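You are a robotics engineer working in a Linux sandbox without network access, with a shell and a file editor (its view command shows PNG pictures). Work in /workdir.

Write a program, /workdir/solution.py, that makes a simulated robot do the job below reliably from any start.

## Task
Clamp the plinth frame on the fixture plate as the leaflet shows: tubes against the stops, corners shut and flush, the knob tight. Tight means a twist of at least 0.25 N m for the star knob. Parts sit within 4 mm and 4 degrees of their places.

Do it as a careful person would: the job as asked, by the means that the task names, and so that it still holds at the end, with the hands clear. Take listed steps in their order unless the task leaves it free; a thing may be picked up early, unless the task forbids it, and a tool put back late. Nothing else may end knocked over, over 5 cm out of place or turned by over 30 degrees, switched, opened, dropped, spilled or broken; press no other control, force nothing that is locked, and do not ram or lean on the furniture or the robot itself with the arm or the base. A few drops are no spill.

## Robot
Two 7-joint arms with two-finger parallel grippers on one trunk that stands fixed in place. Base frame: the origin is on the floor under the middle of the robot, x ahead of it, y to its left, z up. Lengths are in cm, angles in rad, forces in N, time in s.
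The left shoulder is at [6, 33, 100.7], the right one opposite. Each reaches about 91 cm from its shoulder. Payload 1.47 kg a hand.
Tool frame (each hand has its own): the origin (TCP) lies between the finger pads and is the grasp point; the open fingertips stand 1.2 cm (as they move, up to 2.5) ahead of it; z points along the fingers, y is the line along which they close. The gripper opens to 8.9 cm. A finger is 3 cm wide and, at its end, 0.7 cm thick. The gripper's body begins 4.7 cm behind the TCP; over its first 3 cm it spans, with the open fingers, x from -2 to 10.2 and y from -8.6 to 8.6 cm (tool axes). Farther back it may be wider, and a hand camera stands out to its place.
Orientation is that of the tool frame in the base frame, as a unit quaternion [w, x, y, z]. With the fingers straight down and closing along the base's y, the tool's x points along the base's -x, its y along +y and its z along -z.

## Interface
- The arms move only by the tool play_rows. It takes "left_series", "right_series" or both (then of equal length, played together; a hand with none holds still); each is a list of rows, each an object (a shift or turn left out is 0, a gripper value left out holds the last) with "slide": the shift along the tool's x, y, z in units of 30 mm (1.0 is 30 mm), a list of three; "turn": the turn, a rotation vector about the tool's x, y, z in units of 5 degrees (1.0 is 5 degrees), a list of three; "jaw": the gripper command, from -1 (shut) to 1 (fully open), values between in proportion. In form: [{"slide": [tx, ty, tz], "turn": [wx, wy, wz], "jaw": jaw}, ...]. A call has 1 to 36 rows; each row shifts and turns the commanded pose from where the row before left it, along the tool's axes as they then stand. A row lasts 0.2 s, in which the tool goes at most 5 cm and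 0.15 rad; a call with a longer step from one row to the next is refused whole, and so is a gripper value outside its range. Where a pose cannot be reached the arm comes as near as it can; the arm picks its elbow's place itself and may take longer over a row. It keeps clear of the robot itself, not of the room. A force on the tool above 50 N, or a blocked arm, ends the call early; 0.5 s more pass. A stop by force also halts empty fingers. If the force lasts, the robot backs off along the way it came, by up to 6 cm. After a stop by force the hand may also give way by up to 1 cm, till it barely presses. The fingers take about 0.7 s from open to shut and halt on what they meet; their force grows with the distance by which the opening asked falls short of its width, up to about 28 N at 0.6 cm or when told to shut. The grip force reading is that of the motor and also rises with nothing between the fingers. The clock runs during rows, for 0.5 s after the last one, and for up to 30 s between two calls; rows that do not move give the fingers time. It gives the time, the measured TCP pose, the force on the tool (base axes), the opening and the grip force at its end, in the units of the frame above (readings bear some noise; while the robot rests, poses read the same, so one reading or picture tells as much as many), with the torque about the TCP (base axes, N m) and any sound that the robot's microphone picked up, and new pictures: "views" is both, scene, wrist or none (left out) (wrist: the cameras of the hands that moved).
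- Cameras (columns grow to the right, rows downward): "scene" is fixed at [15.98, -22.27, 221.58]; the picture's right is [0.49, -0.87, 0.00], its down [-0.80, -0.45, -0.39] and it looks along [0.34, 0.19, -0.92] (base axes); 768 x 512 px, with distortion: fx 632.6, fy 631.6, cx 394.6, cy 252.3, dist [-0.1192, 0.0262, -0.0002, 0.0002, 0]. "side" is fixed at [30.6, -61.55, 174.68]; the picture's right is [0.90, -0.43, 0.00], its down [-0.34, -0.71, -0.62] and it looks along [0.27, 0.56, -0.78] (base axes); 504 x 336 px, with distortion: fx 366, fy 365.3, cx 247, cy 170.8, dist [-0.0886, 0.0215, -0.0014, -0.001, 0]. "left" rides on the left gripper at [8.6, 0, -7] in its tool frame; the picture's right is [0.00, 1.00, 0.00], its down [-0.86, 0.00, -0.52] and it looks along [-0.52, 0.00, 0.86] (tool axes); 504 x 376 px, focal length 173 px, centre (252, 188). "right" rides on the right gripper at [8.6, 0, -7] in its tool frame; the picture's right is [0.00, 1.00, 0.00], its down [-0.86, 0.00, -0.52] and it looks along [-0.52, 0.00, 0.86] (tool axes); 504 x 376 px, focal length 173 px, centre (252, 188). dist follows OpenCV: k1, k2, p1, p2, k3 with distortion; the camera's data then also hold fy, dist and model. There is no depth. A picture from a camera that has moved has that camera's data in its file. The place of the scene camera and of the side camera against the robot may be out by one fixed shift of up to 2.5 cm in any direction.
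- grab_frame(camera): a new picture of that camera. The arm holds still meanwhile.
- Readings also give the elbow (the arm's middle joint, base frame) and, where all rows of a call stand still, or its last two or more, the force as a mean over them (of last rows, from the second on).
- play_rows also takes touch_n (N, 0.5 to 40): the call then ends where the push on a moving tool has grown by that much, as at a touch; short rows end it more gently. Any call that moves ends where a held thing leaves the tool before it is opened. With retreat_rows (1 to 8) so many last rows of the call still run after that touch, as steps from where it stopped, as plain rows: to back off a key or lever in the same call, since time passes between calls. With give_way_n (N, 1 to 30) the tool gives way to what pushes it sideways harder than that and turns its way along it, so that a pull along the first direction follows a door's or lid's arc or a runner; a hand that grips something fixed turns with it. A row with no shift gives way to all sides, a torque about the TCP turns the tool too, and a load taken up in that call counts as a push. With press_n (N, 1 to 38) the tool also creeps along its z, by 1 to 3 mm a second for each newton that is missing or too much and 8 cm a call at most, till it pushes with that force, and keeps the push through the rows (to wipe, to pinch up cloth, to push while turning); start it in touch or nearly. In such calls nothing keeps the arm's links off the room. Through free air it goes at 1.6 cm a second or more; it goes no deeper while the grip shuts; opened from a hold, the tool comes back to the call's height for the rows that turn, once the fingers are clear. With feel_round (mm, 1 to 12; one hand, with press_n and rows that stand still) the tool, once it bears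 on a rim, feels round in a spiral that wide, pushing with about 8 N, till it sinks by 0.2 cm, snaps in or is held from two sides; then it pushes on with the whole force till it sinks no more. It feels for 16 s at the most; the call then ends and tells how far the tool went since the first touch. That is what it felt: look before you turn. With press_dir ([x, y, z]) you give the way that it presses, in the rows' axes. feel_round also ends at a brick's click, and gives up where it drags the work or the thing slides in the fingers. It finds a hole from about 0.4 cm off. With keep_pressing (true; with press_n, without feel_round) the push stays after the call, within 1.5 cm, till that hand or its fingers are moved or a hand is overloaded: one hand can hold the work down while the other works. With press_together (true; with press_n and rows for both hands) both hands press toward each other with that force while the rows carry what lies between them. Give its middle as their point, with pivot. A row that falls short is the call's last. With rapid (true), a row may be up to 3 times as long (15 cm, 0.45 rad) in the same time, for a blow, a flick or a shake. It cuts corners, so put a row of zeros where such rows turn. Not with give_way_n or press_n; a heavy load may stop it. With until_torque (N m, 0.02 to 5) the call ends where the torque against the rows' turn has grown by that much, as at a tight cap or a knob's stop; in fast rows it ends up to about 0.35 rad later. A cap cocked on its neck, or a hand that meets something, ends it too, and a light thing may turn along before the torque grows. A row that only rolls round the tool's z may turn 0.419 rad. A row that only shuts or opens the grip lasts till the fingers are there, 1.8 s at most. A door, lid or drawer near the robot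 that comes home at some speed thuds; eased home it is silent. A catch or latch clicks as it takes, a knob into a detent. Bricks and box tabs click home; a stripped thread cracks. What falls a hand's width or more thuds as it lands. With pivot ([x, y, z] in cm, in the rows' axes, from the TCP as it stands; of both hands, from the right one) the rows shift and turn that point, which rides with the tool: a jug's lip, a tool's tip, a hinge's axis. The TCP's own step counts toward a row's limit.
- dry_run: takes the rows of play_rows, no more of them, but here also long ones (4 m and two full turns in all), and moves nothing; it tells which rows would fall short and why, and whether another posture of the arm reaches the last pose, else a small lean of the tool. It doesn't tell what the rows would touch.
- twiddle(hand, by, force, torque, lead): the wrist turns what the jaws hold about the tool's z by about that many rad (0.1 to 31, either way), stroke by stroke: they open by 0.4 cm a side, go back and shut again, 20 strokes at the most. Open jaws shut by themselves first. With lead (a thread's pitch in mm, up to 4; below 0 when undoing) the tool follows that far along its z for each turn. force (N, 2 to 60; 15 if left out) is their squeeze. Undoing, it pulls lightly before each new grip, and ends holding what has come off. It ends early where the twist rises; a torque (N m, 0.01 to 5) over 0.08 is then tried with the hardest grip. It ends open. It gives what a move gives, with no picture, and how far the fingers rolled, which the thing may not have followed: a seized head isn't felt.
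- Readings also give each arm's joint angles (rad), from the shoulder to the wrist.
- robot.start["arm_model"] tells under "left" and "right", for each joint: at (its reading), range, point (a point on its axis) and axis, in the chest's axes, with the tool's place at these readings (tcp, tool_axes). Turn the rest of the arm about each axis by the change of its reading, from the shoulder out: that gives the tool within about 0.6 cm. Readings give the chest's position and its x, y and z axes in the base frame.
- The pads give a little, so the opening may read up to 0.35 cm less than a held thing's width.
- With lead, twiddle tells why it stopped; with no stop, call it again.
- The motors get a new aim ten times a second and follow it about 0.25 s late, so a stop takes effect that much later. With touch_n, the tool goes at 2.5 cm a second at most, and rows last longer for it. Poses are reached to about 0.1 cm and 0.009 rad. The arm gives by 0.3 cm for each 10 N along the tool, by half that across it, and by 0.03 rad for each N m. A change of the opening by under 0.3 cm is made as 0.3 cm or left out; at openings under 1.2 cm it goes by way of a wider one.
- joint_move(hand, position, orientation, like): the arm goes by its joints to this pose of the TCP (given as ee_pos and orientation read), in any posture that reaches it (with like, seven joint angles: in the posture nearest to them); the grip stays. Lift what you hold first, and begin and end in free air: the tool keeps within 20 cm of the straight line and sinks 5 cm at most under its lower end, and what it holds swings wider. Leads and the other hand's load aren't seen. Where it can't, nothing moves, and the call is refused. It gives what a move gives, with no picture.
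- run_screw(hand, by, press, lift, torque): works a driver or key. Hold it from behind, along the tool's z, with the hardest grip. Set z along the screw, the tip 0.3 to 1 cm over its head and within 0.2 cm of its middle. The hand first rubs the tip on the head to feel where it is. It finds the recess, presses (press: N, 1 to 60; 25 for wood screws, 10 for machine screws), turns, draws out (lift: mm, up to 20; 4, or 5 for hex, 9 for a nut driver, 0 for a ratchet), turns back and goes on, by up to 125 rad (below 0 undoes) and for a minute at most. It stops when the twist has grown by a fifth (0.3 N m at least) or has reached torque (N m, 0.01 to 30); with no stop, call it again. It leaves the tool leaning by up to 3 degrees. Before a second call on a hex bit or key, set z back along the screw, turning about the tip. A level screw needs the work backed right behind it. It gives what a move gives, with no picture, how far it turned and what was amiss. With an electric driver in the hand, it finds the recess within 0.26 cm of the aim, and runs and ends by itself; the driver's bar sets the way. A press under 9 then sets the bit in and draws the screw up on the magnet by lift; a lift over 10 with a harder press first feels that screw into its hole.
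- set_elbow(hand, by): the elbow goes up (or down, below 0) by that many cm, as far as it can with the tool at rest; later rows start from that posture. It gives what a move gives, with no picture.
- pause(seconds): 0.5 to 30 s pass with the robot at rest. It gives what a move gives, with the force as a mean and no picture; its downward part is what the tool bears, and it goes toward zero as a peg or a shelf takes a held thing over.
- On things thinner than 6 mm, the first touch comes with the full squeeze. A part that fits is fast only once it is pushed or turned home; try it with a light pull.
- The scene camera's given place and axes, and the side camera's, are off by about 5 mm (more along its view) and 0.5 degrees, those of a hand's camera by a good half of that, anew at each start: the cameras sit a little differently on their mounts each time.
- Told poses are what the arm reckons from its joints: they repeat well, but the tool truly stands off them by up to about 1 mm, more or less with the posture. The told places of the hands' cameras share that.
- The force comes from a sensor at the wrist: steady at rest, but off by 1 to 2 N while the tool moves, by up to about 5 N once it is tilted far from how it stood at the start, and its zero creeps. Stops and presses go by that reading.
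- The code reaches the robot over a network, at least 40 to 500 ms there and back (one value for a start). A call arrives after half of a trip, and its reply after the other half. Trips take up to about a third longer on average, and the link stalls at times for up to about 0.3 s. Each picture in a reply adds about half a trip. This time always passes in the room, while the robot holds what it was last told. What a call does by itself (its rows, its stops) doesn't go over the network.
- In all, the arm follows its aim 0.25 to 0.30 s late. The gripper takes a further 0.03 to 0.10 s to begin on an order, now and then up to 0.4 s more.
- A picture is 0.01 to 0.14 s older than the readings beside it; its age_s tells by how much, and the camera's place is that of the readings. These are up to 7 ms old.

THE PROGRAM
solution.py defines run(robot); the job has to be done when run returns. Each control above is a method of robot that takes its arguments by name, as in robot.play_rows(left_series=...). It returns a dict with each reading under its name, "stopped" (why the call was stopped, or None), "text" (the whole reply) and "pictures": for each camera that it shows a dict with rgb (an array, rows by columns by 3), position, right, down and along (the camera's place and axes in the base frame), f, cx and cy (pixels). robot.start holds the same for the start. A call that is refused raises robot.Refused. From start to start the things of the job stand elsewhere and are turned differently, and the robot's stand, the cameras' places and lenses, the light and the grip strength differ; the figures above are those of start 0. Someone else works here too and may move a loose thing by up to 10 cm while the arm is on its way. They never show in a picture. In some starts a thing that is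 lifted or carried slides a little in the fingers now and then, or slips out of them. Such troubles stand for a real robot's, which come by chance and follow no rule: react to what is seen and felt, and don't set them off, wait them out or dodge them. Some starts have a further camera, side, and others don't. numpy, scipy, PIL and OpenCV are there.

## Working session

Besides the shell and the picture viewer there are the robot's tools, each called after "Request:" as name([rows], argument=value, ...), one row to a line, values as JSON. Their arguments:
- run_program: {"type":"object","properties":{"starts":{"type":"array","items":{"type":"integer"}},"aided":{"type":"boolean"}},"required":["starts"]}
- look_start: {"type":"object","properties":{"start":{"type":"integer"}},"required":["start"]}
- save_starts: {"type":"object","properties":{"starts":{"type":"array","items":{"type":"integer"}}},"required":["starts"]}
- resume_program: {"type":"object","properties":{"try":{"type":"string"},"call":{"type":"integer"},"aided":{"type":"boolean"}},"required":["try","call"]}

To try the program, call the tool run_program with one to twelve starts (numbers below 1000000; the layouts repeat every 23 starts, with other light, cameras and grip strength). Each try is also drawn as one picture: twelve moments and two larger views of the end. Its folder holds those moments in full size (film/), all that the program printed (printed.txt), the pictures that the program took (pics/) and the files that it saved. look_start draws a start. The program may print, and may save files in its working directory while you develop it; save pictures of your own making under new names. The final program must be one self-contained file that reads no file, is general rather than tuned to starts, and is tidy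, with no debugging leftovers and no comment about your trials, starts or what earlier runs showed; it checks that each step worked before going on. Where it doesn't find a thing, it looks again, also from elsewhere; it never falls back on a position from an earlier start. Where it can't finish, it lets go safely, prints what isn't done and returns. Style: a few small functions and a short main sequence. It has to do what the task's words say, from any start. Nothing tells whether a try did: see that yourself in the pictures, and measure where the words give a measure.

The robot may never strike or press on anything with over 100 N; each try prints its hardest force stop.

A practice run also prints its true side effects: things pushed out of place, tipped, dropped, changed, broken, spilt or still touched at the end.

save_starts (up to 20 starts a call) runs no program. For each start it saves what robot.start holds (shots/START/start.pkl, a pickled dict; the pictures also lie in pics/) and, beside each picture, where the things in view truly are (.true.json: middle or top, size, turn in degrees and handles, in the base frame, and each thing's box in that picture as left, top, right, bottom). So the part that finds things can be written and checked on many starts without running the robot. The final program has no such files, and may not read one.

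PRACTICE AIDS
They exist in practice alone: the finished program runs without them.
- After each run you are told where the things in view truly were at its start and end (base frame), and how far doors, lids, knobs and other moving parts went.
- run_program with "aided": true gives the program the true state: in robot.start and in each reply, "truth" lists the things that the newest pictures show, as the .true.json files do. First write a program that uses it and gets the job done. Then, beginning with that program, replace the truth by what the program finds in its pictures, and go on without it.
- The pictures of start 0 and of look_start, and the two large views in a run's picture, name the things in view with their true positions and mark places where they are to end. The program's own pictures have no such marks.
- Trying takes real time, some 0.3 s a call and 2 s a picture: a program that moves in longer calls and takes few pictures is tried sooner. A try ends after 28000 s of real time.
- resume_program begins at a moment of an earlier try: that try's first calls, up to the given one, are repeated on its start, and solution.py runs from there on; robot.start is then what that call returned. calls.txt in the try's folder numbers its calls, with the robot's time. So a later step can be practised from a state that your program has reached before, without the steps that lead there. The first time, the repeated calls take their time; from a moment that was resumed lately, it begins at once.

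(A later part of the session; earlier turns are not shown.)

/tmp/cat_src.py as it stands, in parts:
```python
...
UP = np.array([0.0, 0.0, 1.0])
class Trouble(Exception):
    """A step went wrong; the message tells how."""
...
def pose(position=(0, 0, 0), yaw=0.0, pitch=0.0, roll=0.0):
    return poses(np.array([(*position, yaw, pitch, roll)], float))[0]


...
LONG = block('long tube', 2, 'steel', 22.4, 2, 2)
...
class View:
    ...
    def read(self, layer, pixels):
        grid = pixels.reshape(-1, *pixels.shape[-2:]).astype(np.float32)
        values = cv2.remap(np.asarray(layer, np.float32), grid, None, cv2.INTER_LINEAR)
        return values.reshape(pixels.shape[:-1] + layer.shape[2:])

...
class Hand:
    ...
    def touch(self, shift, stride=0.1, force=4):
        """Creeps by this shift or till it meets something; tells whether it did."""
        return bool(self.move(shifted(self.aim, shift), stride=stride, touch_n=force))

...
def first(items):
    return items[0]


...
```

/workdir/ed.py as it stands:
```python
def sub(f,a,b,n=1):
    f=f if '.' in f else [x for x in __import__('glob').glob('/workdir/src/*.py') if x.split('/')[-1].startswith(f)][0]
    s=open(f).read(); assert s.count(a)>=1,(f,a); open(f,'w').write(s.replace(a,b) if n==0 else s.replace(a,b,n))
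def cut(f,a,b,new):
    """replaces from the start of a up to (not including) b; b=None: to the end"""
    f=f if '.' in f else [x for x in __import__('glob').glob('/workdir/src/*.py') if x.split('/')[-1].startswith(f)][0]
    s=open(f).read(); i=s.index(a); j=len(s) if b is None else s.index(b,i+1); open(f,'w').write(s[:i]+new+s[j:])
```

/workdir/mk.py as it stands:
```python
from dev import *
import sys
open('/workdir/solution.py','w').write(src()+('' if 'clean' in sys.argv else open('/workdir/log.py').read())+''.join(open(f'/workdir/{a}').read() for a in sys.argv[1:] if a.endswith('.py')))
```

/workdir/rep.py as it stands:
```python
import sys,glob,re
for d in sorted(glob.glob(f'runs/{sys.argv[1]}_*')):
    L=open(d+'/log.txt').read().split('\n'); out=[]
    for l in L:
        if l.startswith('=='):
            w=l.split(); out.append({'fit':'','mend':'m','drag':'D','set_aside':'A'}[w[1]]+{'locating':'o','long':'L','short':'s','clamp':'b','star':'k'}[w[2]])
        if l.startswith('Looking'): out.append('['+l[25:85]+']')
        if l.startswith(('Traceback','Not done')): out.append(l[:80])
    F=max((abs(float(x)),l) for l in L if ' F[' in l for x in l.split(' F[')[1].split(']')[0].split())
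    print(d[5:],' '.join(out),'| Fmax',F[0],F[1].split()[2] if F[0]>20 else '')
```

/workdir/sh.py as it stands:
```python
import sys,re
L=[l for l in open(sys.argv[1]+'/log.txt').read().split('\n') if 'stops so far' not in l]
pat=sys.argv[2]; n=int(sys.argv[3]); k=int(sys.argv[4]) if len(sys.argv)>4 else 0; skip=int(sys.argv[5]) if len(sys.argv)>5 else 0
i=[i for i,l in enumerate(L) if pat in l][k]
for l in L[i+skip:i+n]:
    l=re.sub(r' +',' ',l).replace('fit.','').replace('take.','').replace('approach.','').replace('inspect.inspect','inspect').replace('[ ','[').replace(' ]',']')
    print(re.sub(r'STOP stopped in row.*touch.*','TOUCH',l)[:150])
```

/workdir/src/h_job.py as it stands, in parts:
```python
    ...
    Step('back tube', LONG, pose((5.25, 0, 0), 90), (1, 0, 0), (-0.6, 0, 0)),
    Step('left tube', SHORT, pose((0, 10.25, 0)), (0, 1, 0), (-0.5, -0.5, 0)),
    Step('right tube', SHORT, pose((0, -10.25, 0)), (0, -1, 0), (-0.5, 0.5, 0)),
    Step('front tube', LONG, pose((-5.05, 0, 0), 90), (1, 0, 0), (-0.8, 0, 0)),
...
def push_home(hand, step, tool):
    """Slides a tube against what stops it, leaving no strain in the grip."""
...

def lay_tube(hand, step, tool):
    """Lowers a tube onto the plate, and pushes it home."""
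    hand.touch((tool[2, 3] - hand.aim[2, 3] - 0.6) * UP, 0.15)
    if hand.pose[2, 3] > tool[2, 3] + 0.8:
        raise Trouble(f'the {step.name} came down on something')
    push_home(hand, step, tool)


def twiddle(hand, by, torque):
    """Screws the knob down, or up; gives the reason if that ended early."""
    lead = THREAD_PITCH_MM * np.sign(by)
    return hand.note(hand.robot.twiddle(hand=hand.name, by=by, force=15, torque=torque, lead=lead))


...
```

```bash
cd /workdir; python3 rep.py 029 | sed 's/hand stopped short (the held thing left the tool)./slip/g' | cut -c1-260; grep -n "^==\|^Looking\|^STOCK" runs/029_start114/log.txt | sed 's/leaflet.*star knob[^|]*//; s/  */ /g' | cut -c1-170 | sed -n 5,22p; grep -n -B12 -A6 "STOP.*\(force\|blocked\|above\)" runs/029_start114/log.txt | sed 's/  */ /g' | cut -c1-220
```

```text
029_start108 o o o o L s ms s ms DL L Db b k | Fmax 9.8 
029_start109 o o o o L s ms Ds s ms DL L Db b k | Fmax 12.7 
029_start110 o o o o L mL s ms s ms L mL b k | Fmax 5.2 
029_start111 o o o o L s ms Ds s ms L b k | Fmax 7.1 
029_start112 o o o o L s ms Ds s ms L mL b [clamp bar is no longer where it was.] b k | Fmax 6.9 
029_start113 o o o o L mL s [left slip] s ms Ds s ms L b Dk k | Fmax 7.8 
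029_start114 o o o o [right slip] [locating stop cannot be reached.] o [right stop did not go home.] Ao [left slip] Ao o L mL As s ms Ds s ms L Db b k | Fmax 8.7 
029_start115 o o o o L s ms Ds s ms L b k | Fmax 10.6 
62:== fit locating stop right stop cost 4.3 right at [ 87.7 -20.9 79.3] [37. 40. -0.] w2.5
73:Looking again, since the right hand stopped short (the held thing left the tool).
79:STOCK | locating stop [ 94.7 -22.5 79. ] 0.77
80:Looking again, since the locating stop cannot be reached.
86:STOCK | locating stop [ 94. -22.5 74. ] 0.78
87:== fit locating stop right stop cost 6.5 right at [ 92.1 -22.9 79.1] [13. 50. -0.] w2.5
101:Looking again, since the right stop did not go home.
111:STOCK | locating stop [46. 6.3 79. ] 0.82
112:== set_aside locating stop cost 14.5 left at [44.4 7.4 77.1] [-35. 50. 0.] w2.5
122:Looking again, since the left hand stopped short (the held thing left the tool).
128:STOCK | locating stop [46.4 6.7 79. ] 0.80
129:== set_aside locating stop cost 14.6 right at [44.9 5.5 77.1] [38. 50. 0.] w2.5
147:STOCK | locating stop [45.6 8.7 75.2] 0.85
148:== fit locating stop right stop cost 5.7 left at [45.7 3.6 77.4] [-89. -33. 0.] w2.5
169:== fit long tube back tube cost 0.9 left at [64.4 31.6 77.1] [ 1. 10. -0.] w2.0
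188:== mend long tube back tube cost 1.3 left at [66.5 6.6 81.1] [-90. 10. -0.] w2.0
201:== set_aside short tube cost 7.0 left at [72.9 37.8 76.8] [-20. -0. -0.] w2.0
219:STOCK 
272-== fit short tube right tube cost 1.1 left at [69.4 33.6 76.8] [76. -0. 0.] w2.0
273- [1088] l fit.take.approach.grip [55.99 41.98 97. ] [ 0.1 -0.1 0.1] F[-0.1 -0.3 -0.5] w3.2
274- [1092] l fit.take.approach.travel [69.49 33.61 83.92] [76.1 -0.1 -0.2] F[ 0. 0. -0.4] w3.2
275- SEEN sight short tube score 0.97 moved 0.08 err [0.1 0.06 0. ] 0.2 tilt 0
276- [1094] l fit.take.approach.go [69.48 33.63 80.11] [76.1 0. -0.3] F[ 0.2 0. -0.1] w3.2
277- SEEN sight short tube score 0.98 moved 0.01 err [0.09 0.05 0. ] 0.0 tilt 0
278- [1096] l fit.take.pick_up [69.55 33.62 76.85] [76.1 0. -0.3] F[ 0.3 0.2 -0.4] w3.2
279- [1098] l fit.take.pick_up.grip [69.51 33.59 76.81] [76.1 0. -0.3] F[ 0.2 -0.3 -0.3] w2.0
280- [1100] l fit.take.go [69.48 33.63 79.86] [76.1 -0.1 -0.2] F[ 0.1 0.2 -1.4] w2.0
281- [1104] l fit.travel [58.75 -3.63 85.91] [-0.3 0.1 -0.2] F[-0.2 0.1 -2. ] w2.0
282- [1105] l fit.go [58.8 -3.72 84.06] [-0.3 0.2 -0.3] F[ 0. 0.1 -1. ] w2.0
283- [1111] l fit.lay_tube.touch [58.85 -3.74 80.82] [-0.3 0.2 -0.3] F[ 0.2 -0.2 0. ] w2.0 STOP touch
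284: [1114] l fit.lay_tube.push_home.touch [58.81 -4.13 80.8 ] [0. 0.2 0. ] F[-0.2 -0.2 -0.4] w2.0 STOP the force on the tool passed its limit at 50 N (the readings are from after the stop)
285- [1115] l fit.lay_tube.push_home.go [58.83 -4.13 80.8 ] [0. 0.2 0. ] F[-0.2 -0.4 -0.3] w2.0
286- [1116] l fit.let_go.grip [58.83 -4.14 80.81] [0. 0.2 0. ] F[-0.1 -0.3 -0.1] w3.2
287- [1117] l fit.let_go.go [58.81 -4.16 85.79] [0. 0.2 0. ] F[-0.1 -0.1 -0.5] w3.2
288- [1119] l inspect.inspect.travel [58.84 -4.16 89. ] [0. 0.2 0. ] F[-0.1 0. -0.5] w3.2
289- [1120] l inspect.inspect.grip [58.84 -4.16 88.99] [0. 0.2 0. ] F[-0.2 0.1 -0.5] w8.88
290- ERRS 0.12/0.72 0.11/0.77 0.12/0.82 0.13/0.70 0.04/0.94 0.08/0.94 0.61/0.94
```

```bash
cd /workdir; grep -H "passed its limit" runs/*/log.txt runs/*/printed.txt 2>/dev/null | sed 's/  */ /g; s/the force on the tool//; s/(the readings.*//' | cut -c6-200 | head -20; python3 sh.py runs/029_start114 "== " 9 4 | grep SEEN; awk '$2>1104 && $2<1121' runs/029_start114/calls.txt | tr '\n' ';'; python3 sh.py runs/029_start114 "passed its limit" 24 0 7 | cut -c1-170
```

```text
015_start14/log.txt: [483] l fit.lay_tube.go [59.13 16.14 81.37] [-0.1 -0.2 -0.3] F[ 0. -1.2 -0.2] w1.99 STOP stopped in row 1 (left hand):  passed its limit at 50 N 
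015_start14/log.txt:TROUBLE the left hand did not get there: stopped in row 1 (left hand):  passed its limit at 50 N 
016_start28/log.txt: [388] l mend.pick_up.grip [59.66 16.05 80.93] [-0.1 0.1 0.1] F[-0.6 -0.4 1.2] w2.0 STOP  passed its limit at 50 N 
029_start114/log.txt: [1114] l fit.lay_tube.push_home.touch [58.81 -4.13 80.8 ] [0. 0.2 0. ] F[-0.2 -0.2 -0.4] w2.0 STOP  passed its limit at 50 N 
015_start14/printed.txt:TROUBLE the left hand did not get there: stopped in row 1 (left hand):  passed its limit at 50 N 
018_start28/printed.txt:0 [59.67 16.03 80.96] [-0.6 -0.4 1.2] ):  passed its limit at 50 [('locat', [64.0, 18.5], 0), ('short', [61.3, 16.0], 0), ('long ', [66.8, 6.0], 0)]
 SEEN sight locating stop score 0.86 moved 0.38 err [-0.5 -0.05 0.] 0.0 tilt 180
 SEEN sight locating stop score 0.61 moved 0.55 err [0.02 0.14 0.] 0.0 tilt 180
472 1105.0 s play_rows;473 1110.7 s play_rows;474 1114.0 s play_rows;475 1114.8 s play_rows;476 1115.9 s play_rows;477 1117.3 s play_rows;478 1119.0 s play_rows;479 1120.2 s play_rows; INSPECT right tube score 0.94 error 0.61 off [-0.57 0.19] 0.2 | err [-0.07 0.04 0.] 0.2 tilt 0
== mend short tube right tube cost 0.1 right at [59.6 -3.7 80.9] [-0. -0. -0.] w2.0
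 [1128] r mend.grip [55.97 -42.04 97.05] [-0.2 0.1 0.1] F[0.3 -0.2 -0.2] w3.48
 [1132] r mend.travel [59.65 -3.67 84.43] [-0.3 -0. 0.2] F[-0.2 0.1 -0.2] w3.48
 [1134] r mend.pick_up [59.56 -3.65 80.95] [-0.3 -0. 0.1] F[0. 0.2 0.] w3.48
 [1136] r mend.pick_up.grip [59.51 -3.62 80.93] [-0.3 -0. 0.2] F[0.2 0. -0.3] w2.0
 [1139] r mend.touch [60.14 -3.52 80.93] [-0.3 -0. 0.2] F[0. 0.3 -0.2] w2.0
 [1144] r mend.push_home.touch [60.1 -4.25 80.94] [0. -0. 0.3] F[0.4 3.6 -0.2] w2.0
 [1144] r mend.push_home.go [60.12 -4.22 80.94] [-0.2 -0. 0.2] F[0.5 1.8 -0.3] w2.0
 [1145] r mend.let_go.grip [60.12 -4.28 80.93] [-0.2 -0. 0.2] F[0. 0.1 -0.1] w3.2
 [1147] r mend.let_go.go [60.14 -4.22 85.95] [-0.2 -0. 0.2] F[-0.1 -0.1 -0.4] w3.2
 [1148] r inspect.travel [60.13 -4.26 89.03] [-0.2 -0. 0.2] F[0. 0.2 -0.5] w3.2
 [1150] r inspect.grip [60.13 -4.27 89.02] [-0.2 -0. 0.2] F[0.2 -0.2 -0.4] w8.88
 ERRS 0.15/0.75 0.12/0.79 0.09/0.85 0.15/0.81 0.06/0.94 0.04/0.93 0.02/0.93
 INSPECT right tube score 0.93 error 0.02 off [0. -0.] 0.3 | err [-0.1 0.05 0.] 0.3 tilt 0
== fit long tube front tube cost 0.6 left at [56.4 26.4 77.1] [-4. -10. -0.] w2.0
 [1158] l grip [55.95 41.99 97.08] [0.2 -0. 0.] F[0. -0.2 -0.1] w3.16
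```

```bash
cd /workdir; python3 - <<'E'
from ed import *
cut('h_job',"def lay_tube(","def twiddle(",'''def lay_tube(hand, step, tool):
    """Lowers a tube onto the plate. A long one is pushed home; a short one has to be measured first."""
    hand.touch((tool[2, 3] - hand.aim[2, 3] - 0.6) * UP, 0.15)
    if hand.pose[2, 3] > tool[2, 3] + 0.8:
        raise Trouble(f'the {step.name} came down on something')
    if step.kind is LONG:
        push_home(hand, step, tool)


''')
E
grep -h "INSPECT \(left\|right\) tube" runs/02[5-9]_*/log.txt | awk '$7>0.3 {print $7}' | sort -n | awk '{a[NR]=$1} END {print NR,a[1],a[int(NR/2)],a[NR-2],a[NR-1],a[NR]}'; python3 mk.py
```

```text
56 0.39 0.60 0.78 0.80 0.84
```

```bash
cd /workdir; python3 - <<'E'
from ed import *
sub('h_job',"(-0.5, -0.5, 0)","(-0.5, -0.4, 0)"); sub('h_job',"(-0.5, 0.5, 0)","(-0.5, 0.4, 0)")
E
python3 mk.py
```

```text
(no output)
```

Request:
run_program(starts=[116,117,118,119,120,121,122], aided=true)

```text
start 116: the program ran to its end; ended at 1228 s after 418 calls; force stops 0; side effects: none; picture: runs/030_start116/film.png
truly, at the start (base frame, cm): locating stop middle [69.1, -21.0, 76.9], turned -90.0 degrees; locating stop middle [61.5, -14.7, 76.5], turned -34.0 degrees; locating stop middle [69.1, -26.6, 76.9], turned -90.0 degrees; locating stop middle [80.9, -26.6, 76.5], turned 33.0 degrees; long tube middle [60.9, 25.8, 75.0], turned -6.0 degrees; short tube middle [54.5, 37.7, 75.0], turned 8.0 degrees; short tube middle [82.1, 33.7, 75.0], turned -127.0 degrees; long tube middle [64.9, 33.2, 75.0], turned -2.0 degrees; clamp bar middle [43.8, -11.5, 74.6], turned 3.0 degrees; star knob middle [51.9, -11.1, 75.3], turned 61.0 degrees; push cap middle [55.5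, 47.5, 74.8], turned -90.0 degrees
truly, at the end (base frame, cm): locating stop middle [64.0, -6.5, 78.5], turned -33.0 degrees; locating stop middle [69.0, 13.5, 78.5], turned -9.0 degrees; locating stop middle [69.0, -1.5, 78.5], turned -66.0 degrees; locating stop middle [64.0, 18.5, 78.5], turned 69.0 degrees; long tube middle [66.8, 5.9, 79.0], turned -90.0 degrees; short tube middle [61.6, 16.3, 79.0], turned 0.0 degrees; short tube middle [61.6, -4.3, 79.0], turned 180.0 degrees; long tube middle [56.5, 6.0, 79.0], turned -90.0 degrees; clamp bar middle [61.5, 6.0, 80.6], turned 90.0 degrees; star knob middle [61.5, 6.0, 82.5], turned 5.0 degrees; ball handle middle [61.5, 47.0, 76.5], turned -90.0 degrees; push cap middle [55.5, 47.5, 74.8], turned -90.0 degrees; angle stop middle [68.5, 46.0, 76.5], turned -90.0 degrees; bending lever middle [60.7, 53.5, 76.2], turned 0.0 degrees; tall stop middle [73.5, 46.0, 77.3], turned -90.0 degrees; short stop rack middle [71.0, 46.0, 75.0], turned -90.0 degrees
Looking again, since the right hand stopped short (the held thing left the tool).
The frame is clamped.

start 117: the program ran to its end; ended at 1536 s after 534 calls; force stops 0; side effects: none; picture: runs/030_start117/film.png
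truly, at the start (base frame, cm): locating stop middle [68.1, -12.8, 76.5], turned 5.0 degrees; locating stop middle [81.7, -23.5, 75.3], turned -87.0 degrees; locating stop middle [59.4, -30.7, 76.5], turned -86.0 degrees; locating stop middle [85.8, -27.2, 76.5], turned 143.0 degrees; long tube middle [60.8, 27.3, 75.0], turned 174.0 degrees; short tube middle [42.6, 37.0, 75.0], turned 154.0 degrees; short tube middle [73.5, 38.3, 75.0], turned -22.0 degrees; long tube middle [65.0, 32.0, 75.0], turned 0.0 degrees; clamp bar middle [45.4, 0.6, 74.6], turned 111.0 degrees; star knob middle [60.7, -22.7, 75.3], turned -99.0 degrees; push cap middle [55.5, 47.5, 74.8], turned -90.0 degrees; ball handle middle [61.5, 47.0, 76.5], turned -90.0 degrees
truly, at the end (base frame, cm): locating stop middle [69.0, 13.5, 78.5], turned -15.0 degrees; locating stop middle [64.0, -6.5, 78.5], turned -177.0 degrees; locating stop middle [69.0, -1.5, 78.5], turned -56.0 degrees; locating stop middle [64.0, 18.5, 78.5], turned 156.0 degrees; long tube middle [56.5, 6.1, 79.0], turned 90.0 degrees; short tube middle [61.6, 16.3, 79.0], turned -180.0 degrees; short tube middle [61.6, -4.3, 79.0], turned 0.0 degrees; long tube middle [66.8, 6.0, 79.0], turned -90.0 degrees; clamp bar middle [61.5, 5.9, 80.6], turned 91.0 degrees; star knob middle [61.5, 6.0, 82.5], turned -108.0 degrees; ball handle middle [61.5, 47.0, 76.5], turned -90.0 degrees; push cap middle [55.5, 47.5, 74.8], turned -90.0 degrees; angle stop middle [68.5, 46.0, 76.5], turned -90.0 degrees; bending lever middle [60.7, 53.5, 76.2], turned 0.0 degrees; tall stop middle [73.5, 46.0, 77.3], turned -90.0 degrees; short stop rack middle [71.0, 46.0, 75.0], turned -90.0 degrees
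Looking again, since the right hand stopped short (the held thing left the tool).
Looking again, since the long tube is no longer where it was.
Looking again, since the left hand stopped short (the held thing left the tool).
The frame is clamped.

start 118: the program ran to its end; ended at 914 s after 319 calls; force stops 0; side effects: none; picture: runs/030_start118/film.png
truly, at the start (base frame, cm): locating stop middle [69.2, -20.7, 76.9], turned -90.0 degrees; locating stop middle [73.0, -12.6, 76.5], turned 92.0 degrees; locating stop middle [69.2, -26.3, 76.9], turned -90.0 degrees; locating stop middle [80.2, -21.8, 76.5], turned -83.0 degrees; long tube middle [49.8, 26.1, 75.0], turned -176.0 degrees; short tube middle [54.7, 40.5, 75.0], turned -58.0 degrees; short tube middle [78.4, 39.5, 75.0], turned 175.0 degrees; long tube middle [66.4, 31.2, 75.0], turned 0.0 degrees; clamp bar middle [48.8, -19.6, 74.6], turned -163.0 degrees; star knob middle [56.9, -19.2, 75.3], turned -127.0 degrees; push cap middle [55.5, 47.5, 74.8], turned -90.0 degrees; ball handle middle [61.5, 47.0, 76.5], turned -90.0 degrees; angle stop middle [68.5, 46.0, 76.5], turned -90.0 degrees; square stop rack middle [72.0, -23.5, 75.2], turned -90.0 degrees; bending lever middle [60.7, 53.5, 76.2], turned 0.0 degrees; tall stop middle [73.5, 46.0, 77.3], turned -90.0 degrees
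truly, at the end (base frame, cm): locating stop middle [69.0, 13.5, 78.5], turned -76.0 degrees; locating stop middle [64.0, -6.5, 78.5], turned 66.0 degrees; locating stop middle [69.0, -1.5, 78.5], turned -66.0 degrees; locating stop middle [64.0, 18.5, 78.5], turned -42.0 degrees; long tube middle [56.5, 6.0, 79.0], turned 90.0 degrees; short tube middle [61.6, 16.3, 79.0], turned 0.0 degrees; short tube middle [61.6, -4.3, 79.0], turned 180.0 degrees; long tube middle [66.8, 6.0, 79.0], turned -90.0 degrees; clamp bar middle [61.5, 5.9, 80.6], turned -91.0 degrees; star knob middle [61.5, 6.0, 82.5], turned -119.0 degrees; ball handle middle [61.5, 47.0, 76.5], turned -90.0 degrees; angle stop middle [68.5, 46.0, 76.5], turned -90.0 degrees; bending lever middle [60.7, 53.5, 76.2], turned 0.0 degrees; tall stop middle [73.5, 46.0, 77.3], turned -90.0 degrees; short stop rack middle [71.0, 46.0, 75.0], turned -90.0 degrees; square stop rack middle [72.0, -23.5, 75.2], turned -90.0 degrees
The frame is clamped.

start 119: the program ran to its end; ended at 1403 s after 553 calls; force stops 0; side effects: jig stop on the floor; picture: runs/030_start119/film.png
truly, at the start (base frame, cm): locating stop middle [69.2, -15.7, 76.9], turned -90.0 degrees; locating stop middle [85.2, -21.7, 76.5], turned -52.0 degrees; locating stop middle [69.2, -21.3, 76.9], turned -90.0 degrees; locating stop middle [73.6, -29.2, 75.2], turned -1.0 degrees; long tube middle [56.0, 28.8, 75.0], turned 171.0 degrees; short tube middle [65.1, 44.7, 75.0], turned 10.0 degrees; short tube middle [84.4, 45.0, 75.0], turned -82.0 degrees; long tube middle [66.6, 37.7, 75.0], turned -3.0 degrees; clamp bar middle [53.1, -16.8, 74.6], turned 151.0 degrees; star knob middle [61.5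, -12.8, 75.3], turned 72.0 degrees; push cap middle [55.5, 52.5, 74.8], turned -90.0 degrees; ball handle middle [61.5, 52.0, 76.5], turned -90.0 degrees; square stop rack middle [72.0, -18.5, 75.2], turned -90.0 degrees; angle stop middle [68.5, 51.0, 76.5], turned -90.0 degrees; tall stop middle [73.5, 51.0, 77.3], turned -90.0 degrees
truly, at the end (base frame, cm): locating stop middle [69.0, 18.5, 78.5], turned -68.0 degrees; locating stop middle [64.0, 23.5, 78.5], turned -2.0 degrees; locating stop middle [69.0, 3.5, 78.5], turned -44.0 degrees; locating stop middle [76.9, -44.5, 1.3], turned 12.0 degrees; long tube middle [56.0, 28.8, 75.0], turned 171.0 degrees; short tube middle [65.1, 44.7, 75.0], turned 10.0 degrees; short tube middle [84.4, 45.0, 75.0], turned -82.0 degrees; long tube middle [66.6, 37.7, 75.0], turned -3.0 degrees; clamp bar middle [53.1, -16.8, 74.6], turned 151.0 degrees; star knob middle [61.5, -12.8, 75.3], turned 72.0 degrees; ball handle middle [61.5, 52.0, 76.5], turned -90.0 degrees; push cap middle [55.5, 52.5, 74.8], turned -90.0 degrees; angle stop middle [68.5, 51.0, 76.5], turned -90.0 degrees; tall stop middle [73.6, 51.0, 77.3], turned -90.0 degrees; short stop rack middle [71.0, 51.0, 75.0], turned -90.0 degrees; bending lever middle [60.7, 58.5, 76.2], turned 0.0 degrees
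Looking again, since the back right stop did not go home.
Looking again, since the right hand stopped short (the held thing left the tool).
Looking again, since the locating stop is no longer where it was.
Looking again, since the locating stop is no longer where it was.
Looking again, since the locating stop cannot be reached.
Looking again, since the locating stop is no longer where it was.
Looking again, since the locating stop is no longer where it was.
Looking again, since the locating stop cannot be reached.
Looking again, since the locating stop is no longer where it was.
Looking again, since the locating stop cannot be reached.
Looking again, since the locating stop is no longer where it was.
Looking again, since the locating stop is no longer where it was.
Looking again, since the fingers met something on the way to the locating stop.
Looking again, since the locating stop is no longer where it was.

start 120: the program ran to its end; ended at 1124 s after 399 calls; force stops 0; side effects: none; picture: runs/030_start120/film.png
truly, at the start (base frame, cm): locating stop middle [69.2, -20.7, 76.9], turned -90.0 degrees; locating stop middle [69.1, -11.4, 76.5], turned -22.0 degrees; locating stop middle [69.2, -26.3, 76.9], turned -90.0 degrees; locating stop middle [82.8, -32.2, 76.5], turned 129.0 degrees; long tube middle [62.8, 24.0, 75.0], turned 6.0 degrees; short tube middle [48.5, 38.6, 75.0], turned -16.0 degrees; short tube middle [90.6, 36.5, 75.0], turned 38.0 degrees; long tube middle [64.4, 31.1, 75.0], turned 4.0 degrees; clamp bar middle [55.1, -25.9, 74.6], turned 25.0 degrees; star knob middle [45.4, -13.8, 75.3], turned 20.0 degrees
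truly, at the end (base frame, cm): locating stop middle [69.0, 13.5, 78.5], turned -68.0 degrees; locating stop middle [64.0, -6.5, 78.5], turned -84.0 degrees; locating stop middle [69.0, -1.5, 78.5], turned -65.0 degrees; locating stop middle [64.0, 18.5, 78.5], turned 170.0 degrees; long tube middle [56.5, 6.0, 79.0], turned -90.0 degrees; short tube middle [61.6, 16.3, 79.0], turned 0.0 degrees; short tube middle [61.6, -4.3, 79.0], turned 0.0 degrees; long tube middle [66.8, 6.0, 79.0], turned -90.0 degrees; clamp bar middle [61.6, 6.0, 80.6], turned 90.0 degrees; star knob middle [61.5, 6.0, 82.5], turned 5.0 degrees; ball handle middle [61.5, 47.0, 76.5], turned -90.0 degrees; push cap middle [55.5, 47.5, 74.8], turned -90.0 degrees; angle stop middle [68.5, 46.0, 76.5], turned -90.0 degrees; bending lever middle [60.7, 53.5, 76.2], turned 0.0 degrees; tall stop middle [73.5, 46.0, 77.3], turned -90.0 degrees; short stop rack middle [71.0, 46.0, 75.0], turned -90.0 degrees
Looking again, since the fingers missed the short tube.
The frame is clamped.

start 121: the program ran to its end; ended at 993 s after 374 calls; force stops 0; side effects: none; picture: runs/030_start121/film.png
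truly, at the start (base frame, cm): locating stop middle [69.7, -12.3, 76.5], turned 158.0 degrees; locating stop middle [86.8, -21.5, 76.5], turned -78.0 degrees; locating stop middle [69.2, -26.3, 76.9], turned -90.0 degrees; locating stop middle [81.3, -29.9, 76.5], turned 4.0 degrees; long tube middle [62.3, 26.2, 75.0], turned 5.0 degrees; short tube middle [59.9, 39.2, 75.0], turned 70.0 degrees; short tube middle [89.3, 35.8, 75.0], turned -34.0 degrees; long tube middle [63.9, 31.4, 75.0], turned 3.0 degrees; clamp bar middle [41.2, -19.6, 74.6], turned 62.0 degrees; star knob middle [59.1, -10.7, 75.3], turned -160.0 degrees; square stop rack middle [72.0, -23.5, 75.2], turned -90.0 degrees; ball handle middle [61.5, 47.0, 76.5], turned -90.0 degrees; push cap middle [55.5, 47.5, 74.8], turned -90.0 degrees
truly, at the end (base frame, cm): locating stop middle [64.0, 18.5, 78.5], turned 137.0 degrees; locating stop middle [64.0, -6.5, 78.5], turned -85.0 degrees; locating stop middle [69.0, -1.5, 78.5], turned -72.0 degrees; locating stop middle [69.0, 13.5, 78.5], turned 36.0 degrees; long tube middle [56.5, 6.0, 79.0], turned -90.0 degrees; short tube middle [61.6, 16.3, 79.0], turned 0.0 degrees; short tube middle [61.6, -4.3, 79.0], turned 0.0 degrees; long tube middle [66.8, 5.9, 79.0], turned -90.0 degrees; clamp bar middle [61.6, 6.1, 80.6], turned 90.0 degrees; star knob middle [61.5, 6.0, 82.5], turned -117.0 degrees; ball handle middle [61.5, 47.0, 76.5], turned -90.0 degrees; push cap middle [55.5, 47.5, 74.8], turned -90.0 degrees; angle stop middle [68.5, 46.0, 76.5], turned -90.0 degrees; bending lever middle [60.7, 53.5, 76.2], turned 0.0 degrees; tall stop middle [73.5, 46.0, 77.3], turned -90.0 degrees; short stop rack middle [71.0, 46.0, 75.0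], turned -90.0 degrees
The frame is clamped.

start 122: the program ran to its end; ended at 791 s after 276 calls; force stops 0; side effects: none; picture: runs/030_start122/film.png
truly, at the start (base frame, cm): locating stop middle [66.0, -12.9, 76.9], turned -77.0 degrees; locating stop middle [71.5, -11.6, 76.9], turned -77.0 degrees; locating stop middle [67.9, -25.6, 76.5], turned -105.0 degrees; locating stop middle [91.0, -23.2, 76.5], turned 80.0 degrees; long tube middle [57.6, 25.7, 75.0], turned -7.0 degrees; short tube middle [48.5, 39.2, 75.0], turned 164.0 degrees; short tube middle [81.7, 38.5, 75.0], turned -142.0 degrees; long tube middle [67.2, 32.0, 75.0], turned 1.0 degrees; clamp bar middle [44.6, -13.2, 74.6], turned 42.0 degrees; star knob middle [55.1, -20.4, 75.3], turned 126.0 degrees; push cap middle [55.5, 47.5, 74.8], turned -90.0 degrees
truly, at the end (base frame, cm): locating stop middle [69.0, 13.5, 78.5], turned -90.0 degrees; locating stop middle [64.0, 18.5, 78.5], turned -117.0 degrees; locating stop middle [69.0, -1.5, 78.5], turned -76.0 degrees; locating stop middle [64.0, -6.5, 78.5], turned 90.0 degrees; long tube middle [66.8, 6.0, 79.0], turned -90.0 degrees; short tube middle [61.6, 16.3, 79.0], turned 180.0 degrees; short tube middle [61.6, -4.3, 79.0], turned -180.0 degrees; long tube middle [56.5, 6.0, 79.0], turned -90.0 degrees; clamp bar middle [61.4, 5.9, 80.6], turned 90.0 degrees; star knob middle [61.5, 6.0, 82.5], turned 124.0 degrees; ball handle middle [61.5, 47.0, 76.5], turned -90.0 degrees; push cap middle [55.5, 47.5, 74.8], turned -90.0 degrees; angle stop middle [68.5, 46.0, 76.5], turned -90.0 degrees; bending lever middle [60.7, 53.5, 76.2], turned 0.0 degrees; tall stop middle [73.5, 46.0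, 77.3], turned -90.0 degrees; short stop rack middle [71.0, 46.0, 75.0], turned -90.0 degrees
The frame is clamped.
```

```bash
cd /workdir; python3 rep.py 030 | sed 's/hand stopped short (the held thing left the tool)./slip/g; s/ is no longer where it was./ gone/g; s/locating //g' | cut -c1-300; grep -n "^==\|^Looking\|^STOCK\|SEEN\|first touch" runs/030_start119/log.txt | sed 's/leaflet.*star knob[^|]*//; s/  */ /g; s/locating //g' | cut -c1-130 | awk 'NR<6 || NR>13' | head -58
```

```text
030_start116 o o o [right slip] o Ao o L mL s ms ms Ds s ms L mL b k | Fmax 6.9 
030_start117 o o o Ao [right slip] Ao o L [long tube gone] L mL s ms As s [left slip] s ms ms L mL Db b k | Fmax 8.3 
030_start118 o o o o L mL s ms As s ms L mL b k | Fmax 8.3 
030_start119 o [back right stop did not go home.] o o o o [right slip] Do [stop gone] Ao [stop gone] [stop cannot be reached.] Do [stop gone] Ao [stop gone] [stop cannot be reached.] Do [stop gone] [stop cannot be reached.] o [stop gone] Do [stop gone] Ao [fingers met something on the way to the sto
030_start120 o o o o L mL s ms Ds s ms [fingers missed the short tube.] s ms DL L b k | Fmax 11.7 
030_start121 o o o o L mL s ms As s ms L b Dk k | Fmax 6.9 
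030_start122 o o o o L mL s ms s ms L mL b k | Fmax 4.5 
5:STOCK | stop [ 73.6 -26.5 75.2] 0.83 | stop [ 85.2 -21.5 74. ] 0.80 | stop [ 69.2 -15.6 74.4] 0.78 | stop [ 69.3 -21.2 74.4] 0.7
6:== fit stop back right stop cost 0.6 right at [ 68.9 -21.2 79.5] [12. 10. -0.] w2.5
9: SEEN sight stop score 0.97 moved 0.15 err [ 0.13 -0. 0. ] 0.0 tilt 0
11: SEEN sight stop score 0.98 moved 0.10 err [0.22 0.03 0. ] 0.0 tilt 0
19: TEXT ['the right tool went since the first touch: [0.14, -1.26, -0.18]']
67:== fit stop left stop cost 2.3 right at [ 83.8 -21.8 79.3] [ 2. 30. -0.] w2.5
70: SEEN sight stop score 0.96 moved 0.20 err [0. 0.07 0. ] 0.0 tilt 0
72: SEEN sight stop score 0.96 moved 0.17 err [0.17 0.08 0. ] 0.0 tilt 0
80: TEXT ['the right tool went since the first touch: [-0.09, -0.11, -1.95]']
87:== fit stop right stop cost 6.6 right at [ 73.6 -31.5 77.2] [-89. -33. -0.] w2.5
90: SEEN sight stop score 0.97 moved 0.60 err [ 0.13 -0.55 0.05] 0.0 tilt 90
92: SEEN sight stop score 0.96 moved 0.08 err [ 0.11 -0.61 0.05] 0.0 tilt 90
98:Looking again, since the right hand stopped short (the held thing left the tool).
104:STOCK | stop [68.4 50.4 79. ] 0.64
105:== drag stop cost 55.6 left at [70.1 51.7 82.1] [-15. 10. -0.] w0.0
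108: SEEN sight stop score 0.13 moved 0.65 err [ 5.54 28.38 -1.71] 0.0 tilt 0
109:Looking again, since the stop is no longer where it was.
115:STOCK | stop [69.5 52.6 74.4] 0.68
116:== set_aside stop cost 2.9 left at [68.8 50.5 79.1] [71. 20. 0.] w2.5
119: SEEN sight stop score 0.34 moved 1.22 err [ 5.85 28.16 -1.93] 0.0 tilt 0
120:Looking again, since the stop is no longer where it was.
126:STOCK | stop [69.1 51.4 74. ] 0.61
127:Looking again, since the stop cannot be reached.
133:STOCK | stop [68.4 50.4 79. ] 0.66
134:== drag stop cost 55.7 left at [70. 51.8 82.1] [-15. 10. -0.] w0.0
137: SEEN sight stop score 0.11 moved 0.67 err [ 5.58 28.38 -1.71] 0.0 tilt 0
138:Looking again, since the stop is no longer where it was.
144:STOCK | stop [69.5 52.5 74.4] 0.67
145:== set_aside stop cost 3.0 left at [68.9 50.9 79.3] [69. 20. -0.] w2.5
148: SEEN sight stop score 0.32 moved 1.25 err [ 5.87 28.11 -1.93] 0.0 tilt 0
149:Looking again, since the stop is no longer where it was.
155:STOCK | stop [69.1 51.4 74. ] 0.61
156:Looking again, since the stop cannot be reached.
162:STOCK | stop [69.4 52.4 74.4] 0.62
163:== drag stop cost 17.1 left at [68.9 50.7 81.8] [15. -0. -0.] w0.0
166: SEEN sight stop score 0.46 moved 1.61 err [ 6.01 27.9 -1.93] 0.0 tilt 0
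168: SEEN sight stop score 0.44 moved 0.14 err [ 5.87 28.36 -1.93] 0.0 tilt 0
169:Looking again, since the stop is no longer where it was.
175:STOCK | stop [68.5 50.6 79.2] 0.68
176:Looking again, since the stop cannot be reached.
182:STOCK | stop [68.9 50.6 74. ] 0.64
183:== fit stop right stop cost 1.3 left at [68.5 50.8 78.9] [-27. -0. -0.] w2.5
186: SEEN sight stop score 0.56 moved 0.67 err [ 5.47 27.43 -2. ] 0.0 tilt 0
188: SEEN sight stop score 0.36 moved 0.74 err [ 5.25 26.72 -2. ] 0.0 tilt 0
189:Looking again, since the stop is no longer where it was.
195:STOCK | stop [68.4 50.4 79. ] 0.65
196:== drag stop cost 55.2 left at [69.8 51.3 82. ] [-45. 10. -0.] w0.0
199: SEEN sight stop score 0.21 moved 0.62 err [ 5.06 28.61 -1.71] 0.0 tilt 0
200:Looking again, since the stop is no longer where it was.
206:STOCK | stop [68.3 50.5 79. ] 0.66
207:== set_aside stop cost 28.1 left at [69.7 52.2 78.6] [53. -5. -0.] w2.5
212:Looking again, since the fingers met something on the way to the stop.
218:STOCK | stop [68.9 50.7 74. ] 0.63
219:== fit stop right stop cost 1.9 left at [67.8 51.3 79.3] [-27. 20. -0.] w2.5
222: SEEN sight stop score 0.31 moved 0.49 err [ 4.46 27.07 -2. ] 0.0 tilt 0
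223:Looking again, since the stop is no longer where it was.
```

```bash
cd /workdir; grep -B11 -m1 "Looking again, since the right hand stopped" runs/030_start119/log.txt | sed 's/  */ /g' | cut -c1-150; echo; grep -B9 -m1 "Looking again, since the fingers missed" runs/030_start120/log.txt | sed 's/  */ /g' | cut -c1-150; echo; python3 - <<'E'
import glob,re
for d in sorted(glob.glob('runs/02[2-9]_*')+glob.glob('runs/030_*')):
    L=open(d+'/log.txt').read().split('\n'); hd=''
    for i,l in enumerate(L):
        if l.startswith('=='): hd=l
        if 'STOP the held thing' in l and 'survey' not in l and not ('clamp' in hd and 'aside' in hd):
            g=lambda x:re.sub(' +',' ',re.search(r'\] [lr] \S+ \[([^\]]*)\]',x).group(1))
            print(d[5:],hd.split()[2][:5],hd.split(' at ')[1].split(' w')[0].replace('  ',' '),'| from',g(L[i-1]),'slip at',g(l),l.split()[2])
E
```

```text
== fit locating stop right stop cost 6.6 right at [ 73.6 -31.5 77.2] [-89. -33. -0.] w2.5
 [351] r fit.take.approach.grip [50.74 11.04 90.28] [ 0.2 30.9 -0.2] F[ 0.1 -0.9 0.3] w3.69
 [358] r fit.take.approach.travel [ 73.76 -33.13 83.74] [-89.4 -33. -0.3] F[ 0.3 -0.6 0.7] w3.69
 SEEN sight locating stop score 0.97 moved 0.60 err [ 0.13 -0.55 0.05] 0.0 tilt 90
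 [360] r fit.take.approach.go [ 73.9 -32.13 80.54] [-87.5 -33. -0.2] F[-0.1 -0.4 0.3] w3.69
 SEEN sight locating stop score 0.96 moved 0.08 err [ 0.11 -0.61 0.05] 0.0 tilt 90
 [363] r fit.take.pick_up [ 73.92 -32.14 77.18] [-87.6 -32.9 -0.3] F[-0.1 -0.8 0.5] w3.69
 [366] r fit.take.pick_up.grip [ 73.86 -32.1 77.22] [-87.2 -33. -0.3] F[-0.6 -0.8 0.5] w2.47
 [367] r fit.take.go [ 73.88 -32.2 80.18] [-87.2 -32.8 -0.3] F[-0.1 -0.7 -1.2] w2.47
 [368] r fit.travel [ 73.14 -32.14 89.12] [-87.1 -33.1 0.1] F[ 0. -0.5 0.9] w0.0 heard: thud, thud STOP the held thing left the tool
 TEXT ['heard: thud, thud']
Looking again, since the right hand stopped short (the held thing left the tool).

 [548] l inspect.inspect.grip [58.66 -3.74 89.02] [ 0.3 19.9 -0.3] F[ 0. -0.4 0.2] w8.84
 ERRS 0.12/0.79 0.10/0.74 0.07/0.80 0.13/0.72 0.08/0.94 0.09/0.93 0.71/0.94
 INSPECT right tube score 0.94 error 0.71 off [-0.47 0.51] -0.2 | err [-0.07 -0.04 0. ] -0.2 tilt 0
== mend short tube right tube cost 0.1 right at [59.6 -3.3 80.8] [ 0. -0. -0.] w2.0
 [557] r mend.grip [ 55.93 -41.99 97. ] [-0.1 -0.1 -0. ] F[-0.5 0. -0.1] w3.43
 [561] r mend.travel [59.55 -3.47 84.21] [-0.1 -0.2 -0.1] F[-0.2 0.2 0. ] w3.43
 [563] r mend.pick_up [59.57 -3.5 80.7 ] [-0.1 -0.1 -0.1] F[-0.3 -0.3 -0.2] w3.43
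 [566] r mend.pick_up.grip [59.53 -3.48 80.68] [-0.1 -0.1 -0.1] F[-0.2 0. 0. ] w0.0
 [567] r mend.pick_up.grip [59.53 -3.48 80.68] [-0.1 -0.1 -0.1] F[-0.3 0. 0.1] w3.2
Looking again, since the fingers missed the short tube.

024_start10 locat [ 62.3 -26.2 79.1] [ 7. 10. -0.] | from  62.3 -26.24 82.07 slip at  62.66 -23.85 89.05 fit.travel
024_start10 short [42.5 39.6 76.8] [ 9. -0. -0.] | from 42.56 39.69 79.82 slip at 42.51 39.69 88.92 fit.travel
024_start5 long [64. 30.9 77.1] [ 4. 10. -0.] | from 63.96 30.97 77.01 slip at 63.91 31.05 79.99 fit.take.go
024_start5 short [46.3 39.1 76.8] [-16. -0. -0.] | from 46.5 39.14 79.84 slip at 55.37 22.12 88.97 fit.travel
024_start8 short [83.6 38.4 77.3] [-36. 30. -0.] | from 83.66 38.58 80.19 slip at 76.12 38.56 89.01 set_aside.set_down.travel
024_start9 locat [ 88.5 -20.6 79.3] [36. 40. -0.] | from  88.61 -20.66 82.28 slip at  80.4 -20.66 88.97 fit.travel
024_start9 star [43.9 5.6 77.5] [-133. -18.  0.] | from 43.91 5.66 80.54 slip at 44.71 -0.33 88.94 set_aside.set_down.travel
025_start17 long [64.1 27.6 77.1] [ 3. -10. -0.] | from 63.98 27.73 79.97 slip at 63.46 26.23 89.07 fit.travel
025_start6 locat [ 80.3 -29.9 79.3] [-5. 20. -0.] | from  80.4 -30. 79.08 slip at  80.38 -29.97 82.02 fit.take.go
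025_start9 locat [ 68.3 -28.1 79.5] [ 6. 10. -0.] | from  68.26 -28.3 82.53 slip at  66.07 -27.99 89.03 fit.travel
025_start9 locat [ 88.8 -20.6 79.3] [42. 45. -0.] | from  88.85 -20.79 79.31 slip at  88.83 -20.79 82.28 fit.take.go
026_start20 locat [ 69.9 -12.1 79.1] [84. 10. -0.] | from  70.05 -12.09 82.12 slip at  65.28 -10.68 88.98 fit.travel
026_start20 locat [ 60.3 -15.5 76.5] [-60. -0.  0.] | from  60.26 -15.57 79.53 slip at  60.3 -15.55 89.01 set_aside.set_down.travel
026_start20 short [73.3 38.2 77.3] [30. 30. -0.] | from 73.24 38.39 80.39 slip at 57.35 23.31 88.94 set_aside.set_down.travel
026_start53 long [57.2 25.6 77.1] [-7. 10. -0.] | from 57.06 25.66 80.04 slip at 58.33 22.96 89.01 fit.travel
027_start101 locat [ 88.7 -21.1 79.3] [42. 45. -0.] | from  88.7 -21.15 82.25 slip at  84.55 -21.04 89.04 fit.travel
029_start113 short [48.9 35. 76.8] [ 1. -0. -0.] | from 48.96 35.31 79.89 slip at 54.66 23.83 88.97 fit.travel
029_start114 locat [ 87.7 -20.9 79.3] [37. 40. -0.] | from  87.74 -20.76 82.34 slip at  78.31 -20.72 89.04 fit.travel
029_start114 locat [44.4 7.4 77.1] [-35. 50.  0.] | from 44.39 7.4 80.15 slip at 44.36 7.44 89.04 set_aside.set_down.travel
030_start116 locat [ 68.3 -21.2 79.7] [14. 20. -0.] | from  68.35 -21.29 82.71 slip at 65.14 -8.01 89.03 fit.travel
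030_start117 locat [ 82. -23.6 77.2] [ 3. 20. -0.] | from  82.02 -23.7 80.14 slip at  72.25 -23.66 88.97 set_aside.set_down.travel
030_start117 short [43.9 -8.7 76.8] [-45. -0. -0.] | from 43.88 -8.7 76.8  slip at 43.96 -8.71 79.82 fit.take.go
030_start119 locat [ 73.6 -31.5 77.2] [-89. -33. -0.] | from  73.88 -32.2 80.18 slip at  73.14 -32.14 89.12 fit.travel
```

```bash
cd /workdir; python3 - <<'E'
import glob,re,numpy as np
def stock(l): return [(p.split('[')[0].strip(),np.array([float(x) for x in p.split('[')[1].split(']')[0].split()])) for p in l[6:].split(' | ') if '[' in p]
for d in sorted(glob.glob('runs/02[2-9]_*')+glob.glob('runs/030_*')):
    L=open(d+'/log.txt').read().split('\n'); hd=''; last=None
    for i,l in enumerate(L):
        if l.startswith('=='): hd=l
        if l.startswith('STOCK'): last=stock(l)
        if 'STOP the held thing' in l and 'survey' not in l and not ('clamp' in hd and 'aside' in hd):
            nx=[x for x in L[i:] if x.startswith('STOCK')][0]; k=hd.split()[2]
            new=[p for n,p in stock(nx) if n.startswith(k) and not any(m.startswith(k) and np.linalg.norm(q-p)<0.8 for m,q in last)]
            at=np.array([float(x) for x in hd.split(' at [')[1].split(']')[0].split()]); s=np.array([float(x) for x in re.search(r'\] [lr] \S+ \[([^\]]*)\]',l).group(1).split()])
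            print(d[5:],k[:5],at[:2],'call ended',(s-at).round().astype(int),'->',[(p-at)[:2].round().astype(int).tolist()+[round(p[2],1)] for p in new] or 'same')
E
```

```text
024_start10 locat [ 62.3 -26.2] call ended [ 0  2 10] -> [[2, -4, np.float64(75.2)]]
024_start10 short [42.5 39.6] call ended [ 0  0 12] -> [[-2, 0, np.float64(74.0)]]
024_start5 long [64.  30.9] call ended [0 0 3] -> same
024_start5 short [46.3 39.1] call ended [  9 -17  12] -> [[8, -12, np.float64(74.0)]]
024_start8 short [83.6 38.4] call ended [-7  0 12] -> same
024_start9 locat [ 88.5 -20.6] call ended [-8  0 10] -> [[-1, 1, np.float64(75.2)]]
024_start9 star [43.9  5.6] call ended [ 1 -6 11] -> [[-9, 6, np.float64(76.7)]]
025_start17 long [64.1 27.6] call ended [-1 -1 12] -> [[-1, -1, np.float64(74.0)]]
025_start6 locat [ 80.3 -29.9] call ended [0 0 3] -> same
025_start9 locat [ 68.3 -28.1] call ended [-2  0 10] -> [[5, -11, np.float64(75.2)], [0, 6, np.float64(74.4)]]
025_start9 locat [ 88.8 -20.6] call ended [0 0 3] -> same
026_start20 locat [ 69.9 -12.1] call ended [-5  1 10] -> [[-7, -3, np.float64(75.2)]]
026_start20 locat [ 60.3 -15.5] call ended [ 0  0 13] -> [[3, 4, np.float64(75.2)]]
026_start20 short [73.3 38.2] call ended [-16 -15  12] -> [[-10, -6, np.float64(74.0)]]
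026_start53 long [57.2 25.6] call ended [ 1 -3 12] -> same
027_start101 locat [ 88.7 -21.1] call ended [-4  0 10] -> [[5, 2, np.float64(75.2)]]
029_start113 short [48.9 35. ] call ended [  6 -11  12] -> [[6, -6, np.float64(74.0)]]
029_start114 locat [ 87.7 -20.9] call ended [-9  0 10] -> [[7, -2, np.float64(79.0)]]
029_start114 locat [44.4  7.4] call ended [ 0  0 12] -> same
030_start116 locat [ 68.3 -21.2] call ended [-3 13  9] -> [[0, 8, np.float64(75.2)]]
030_start117 locat [ 82.  -23.6] call ended [-10   0  12] -> [[-4, 4, np.float64(75.2)]]
030_start117 short [43.9 -8.7] call ended [0 0 3] -> same
030_start119 locat [ 73.6 -31.5] call ended [ 0 -1 12] -> [[-5, 82, np.float64(79.0)]]
```

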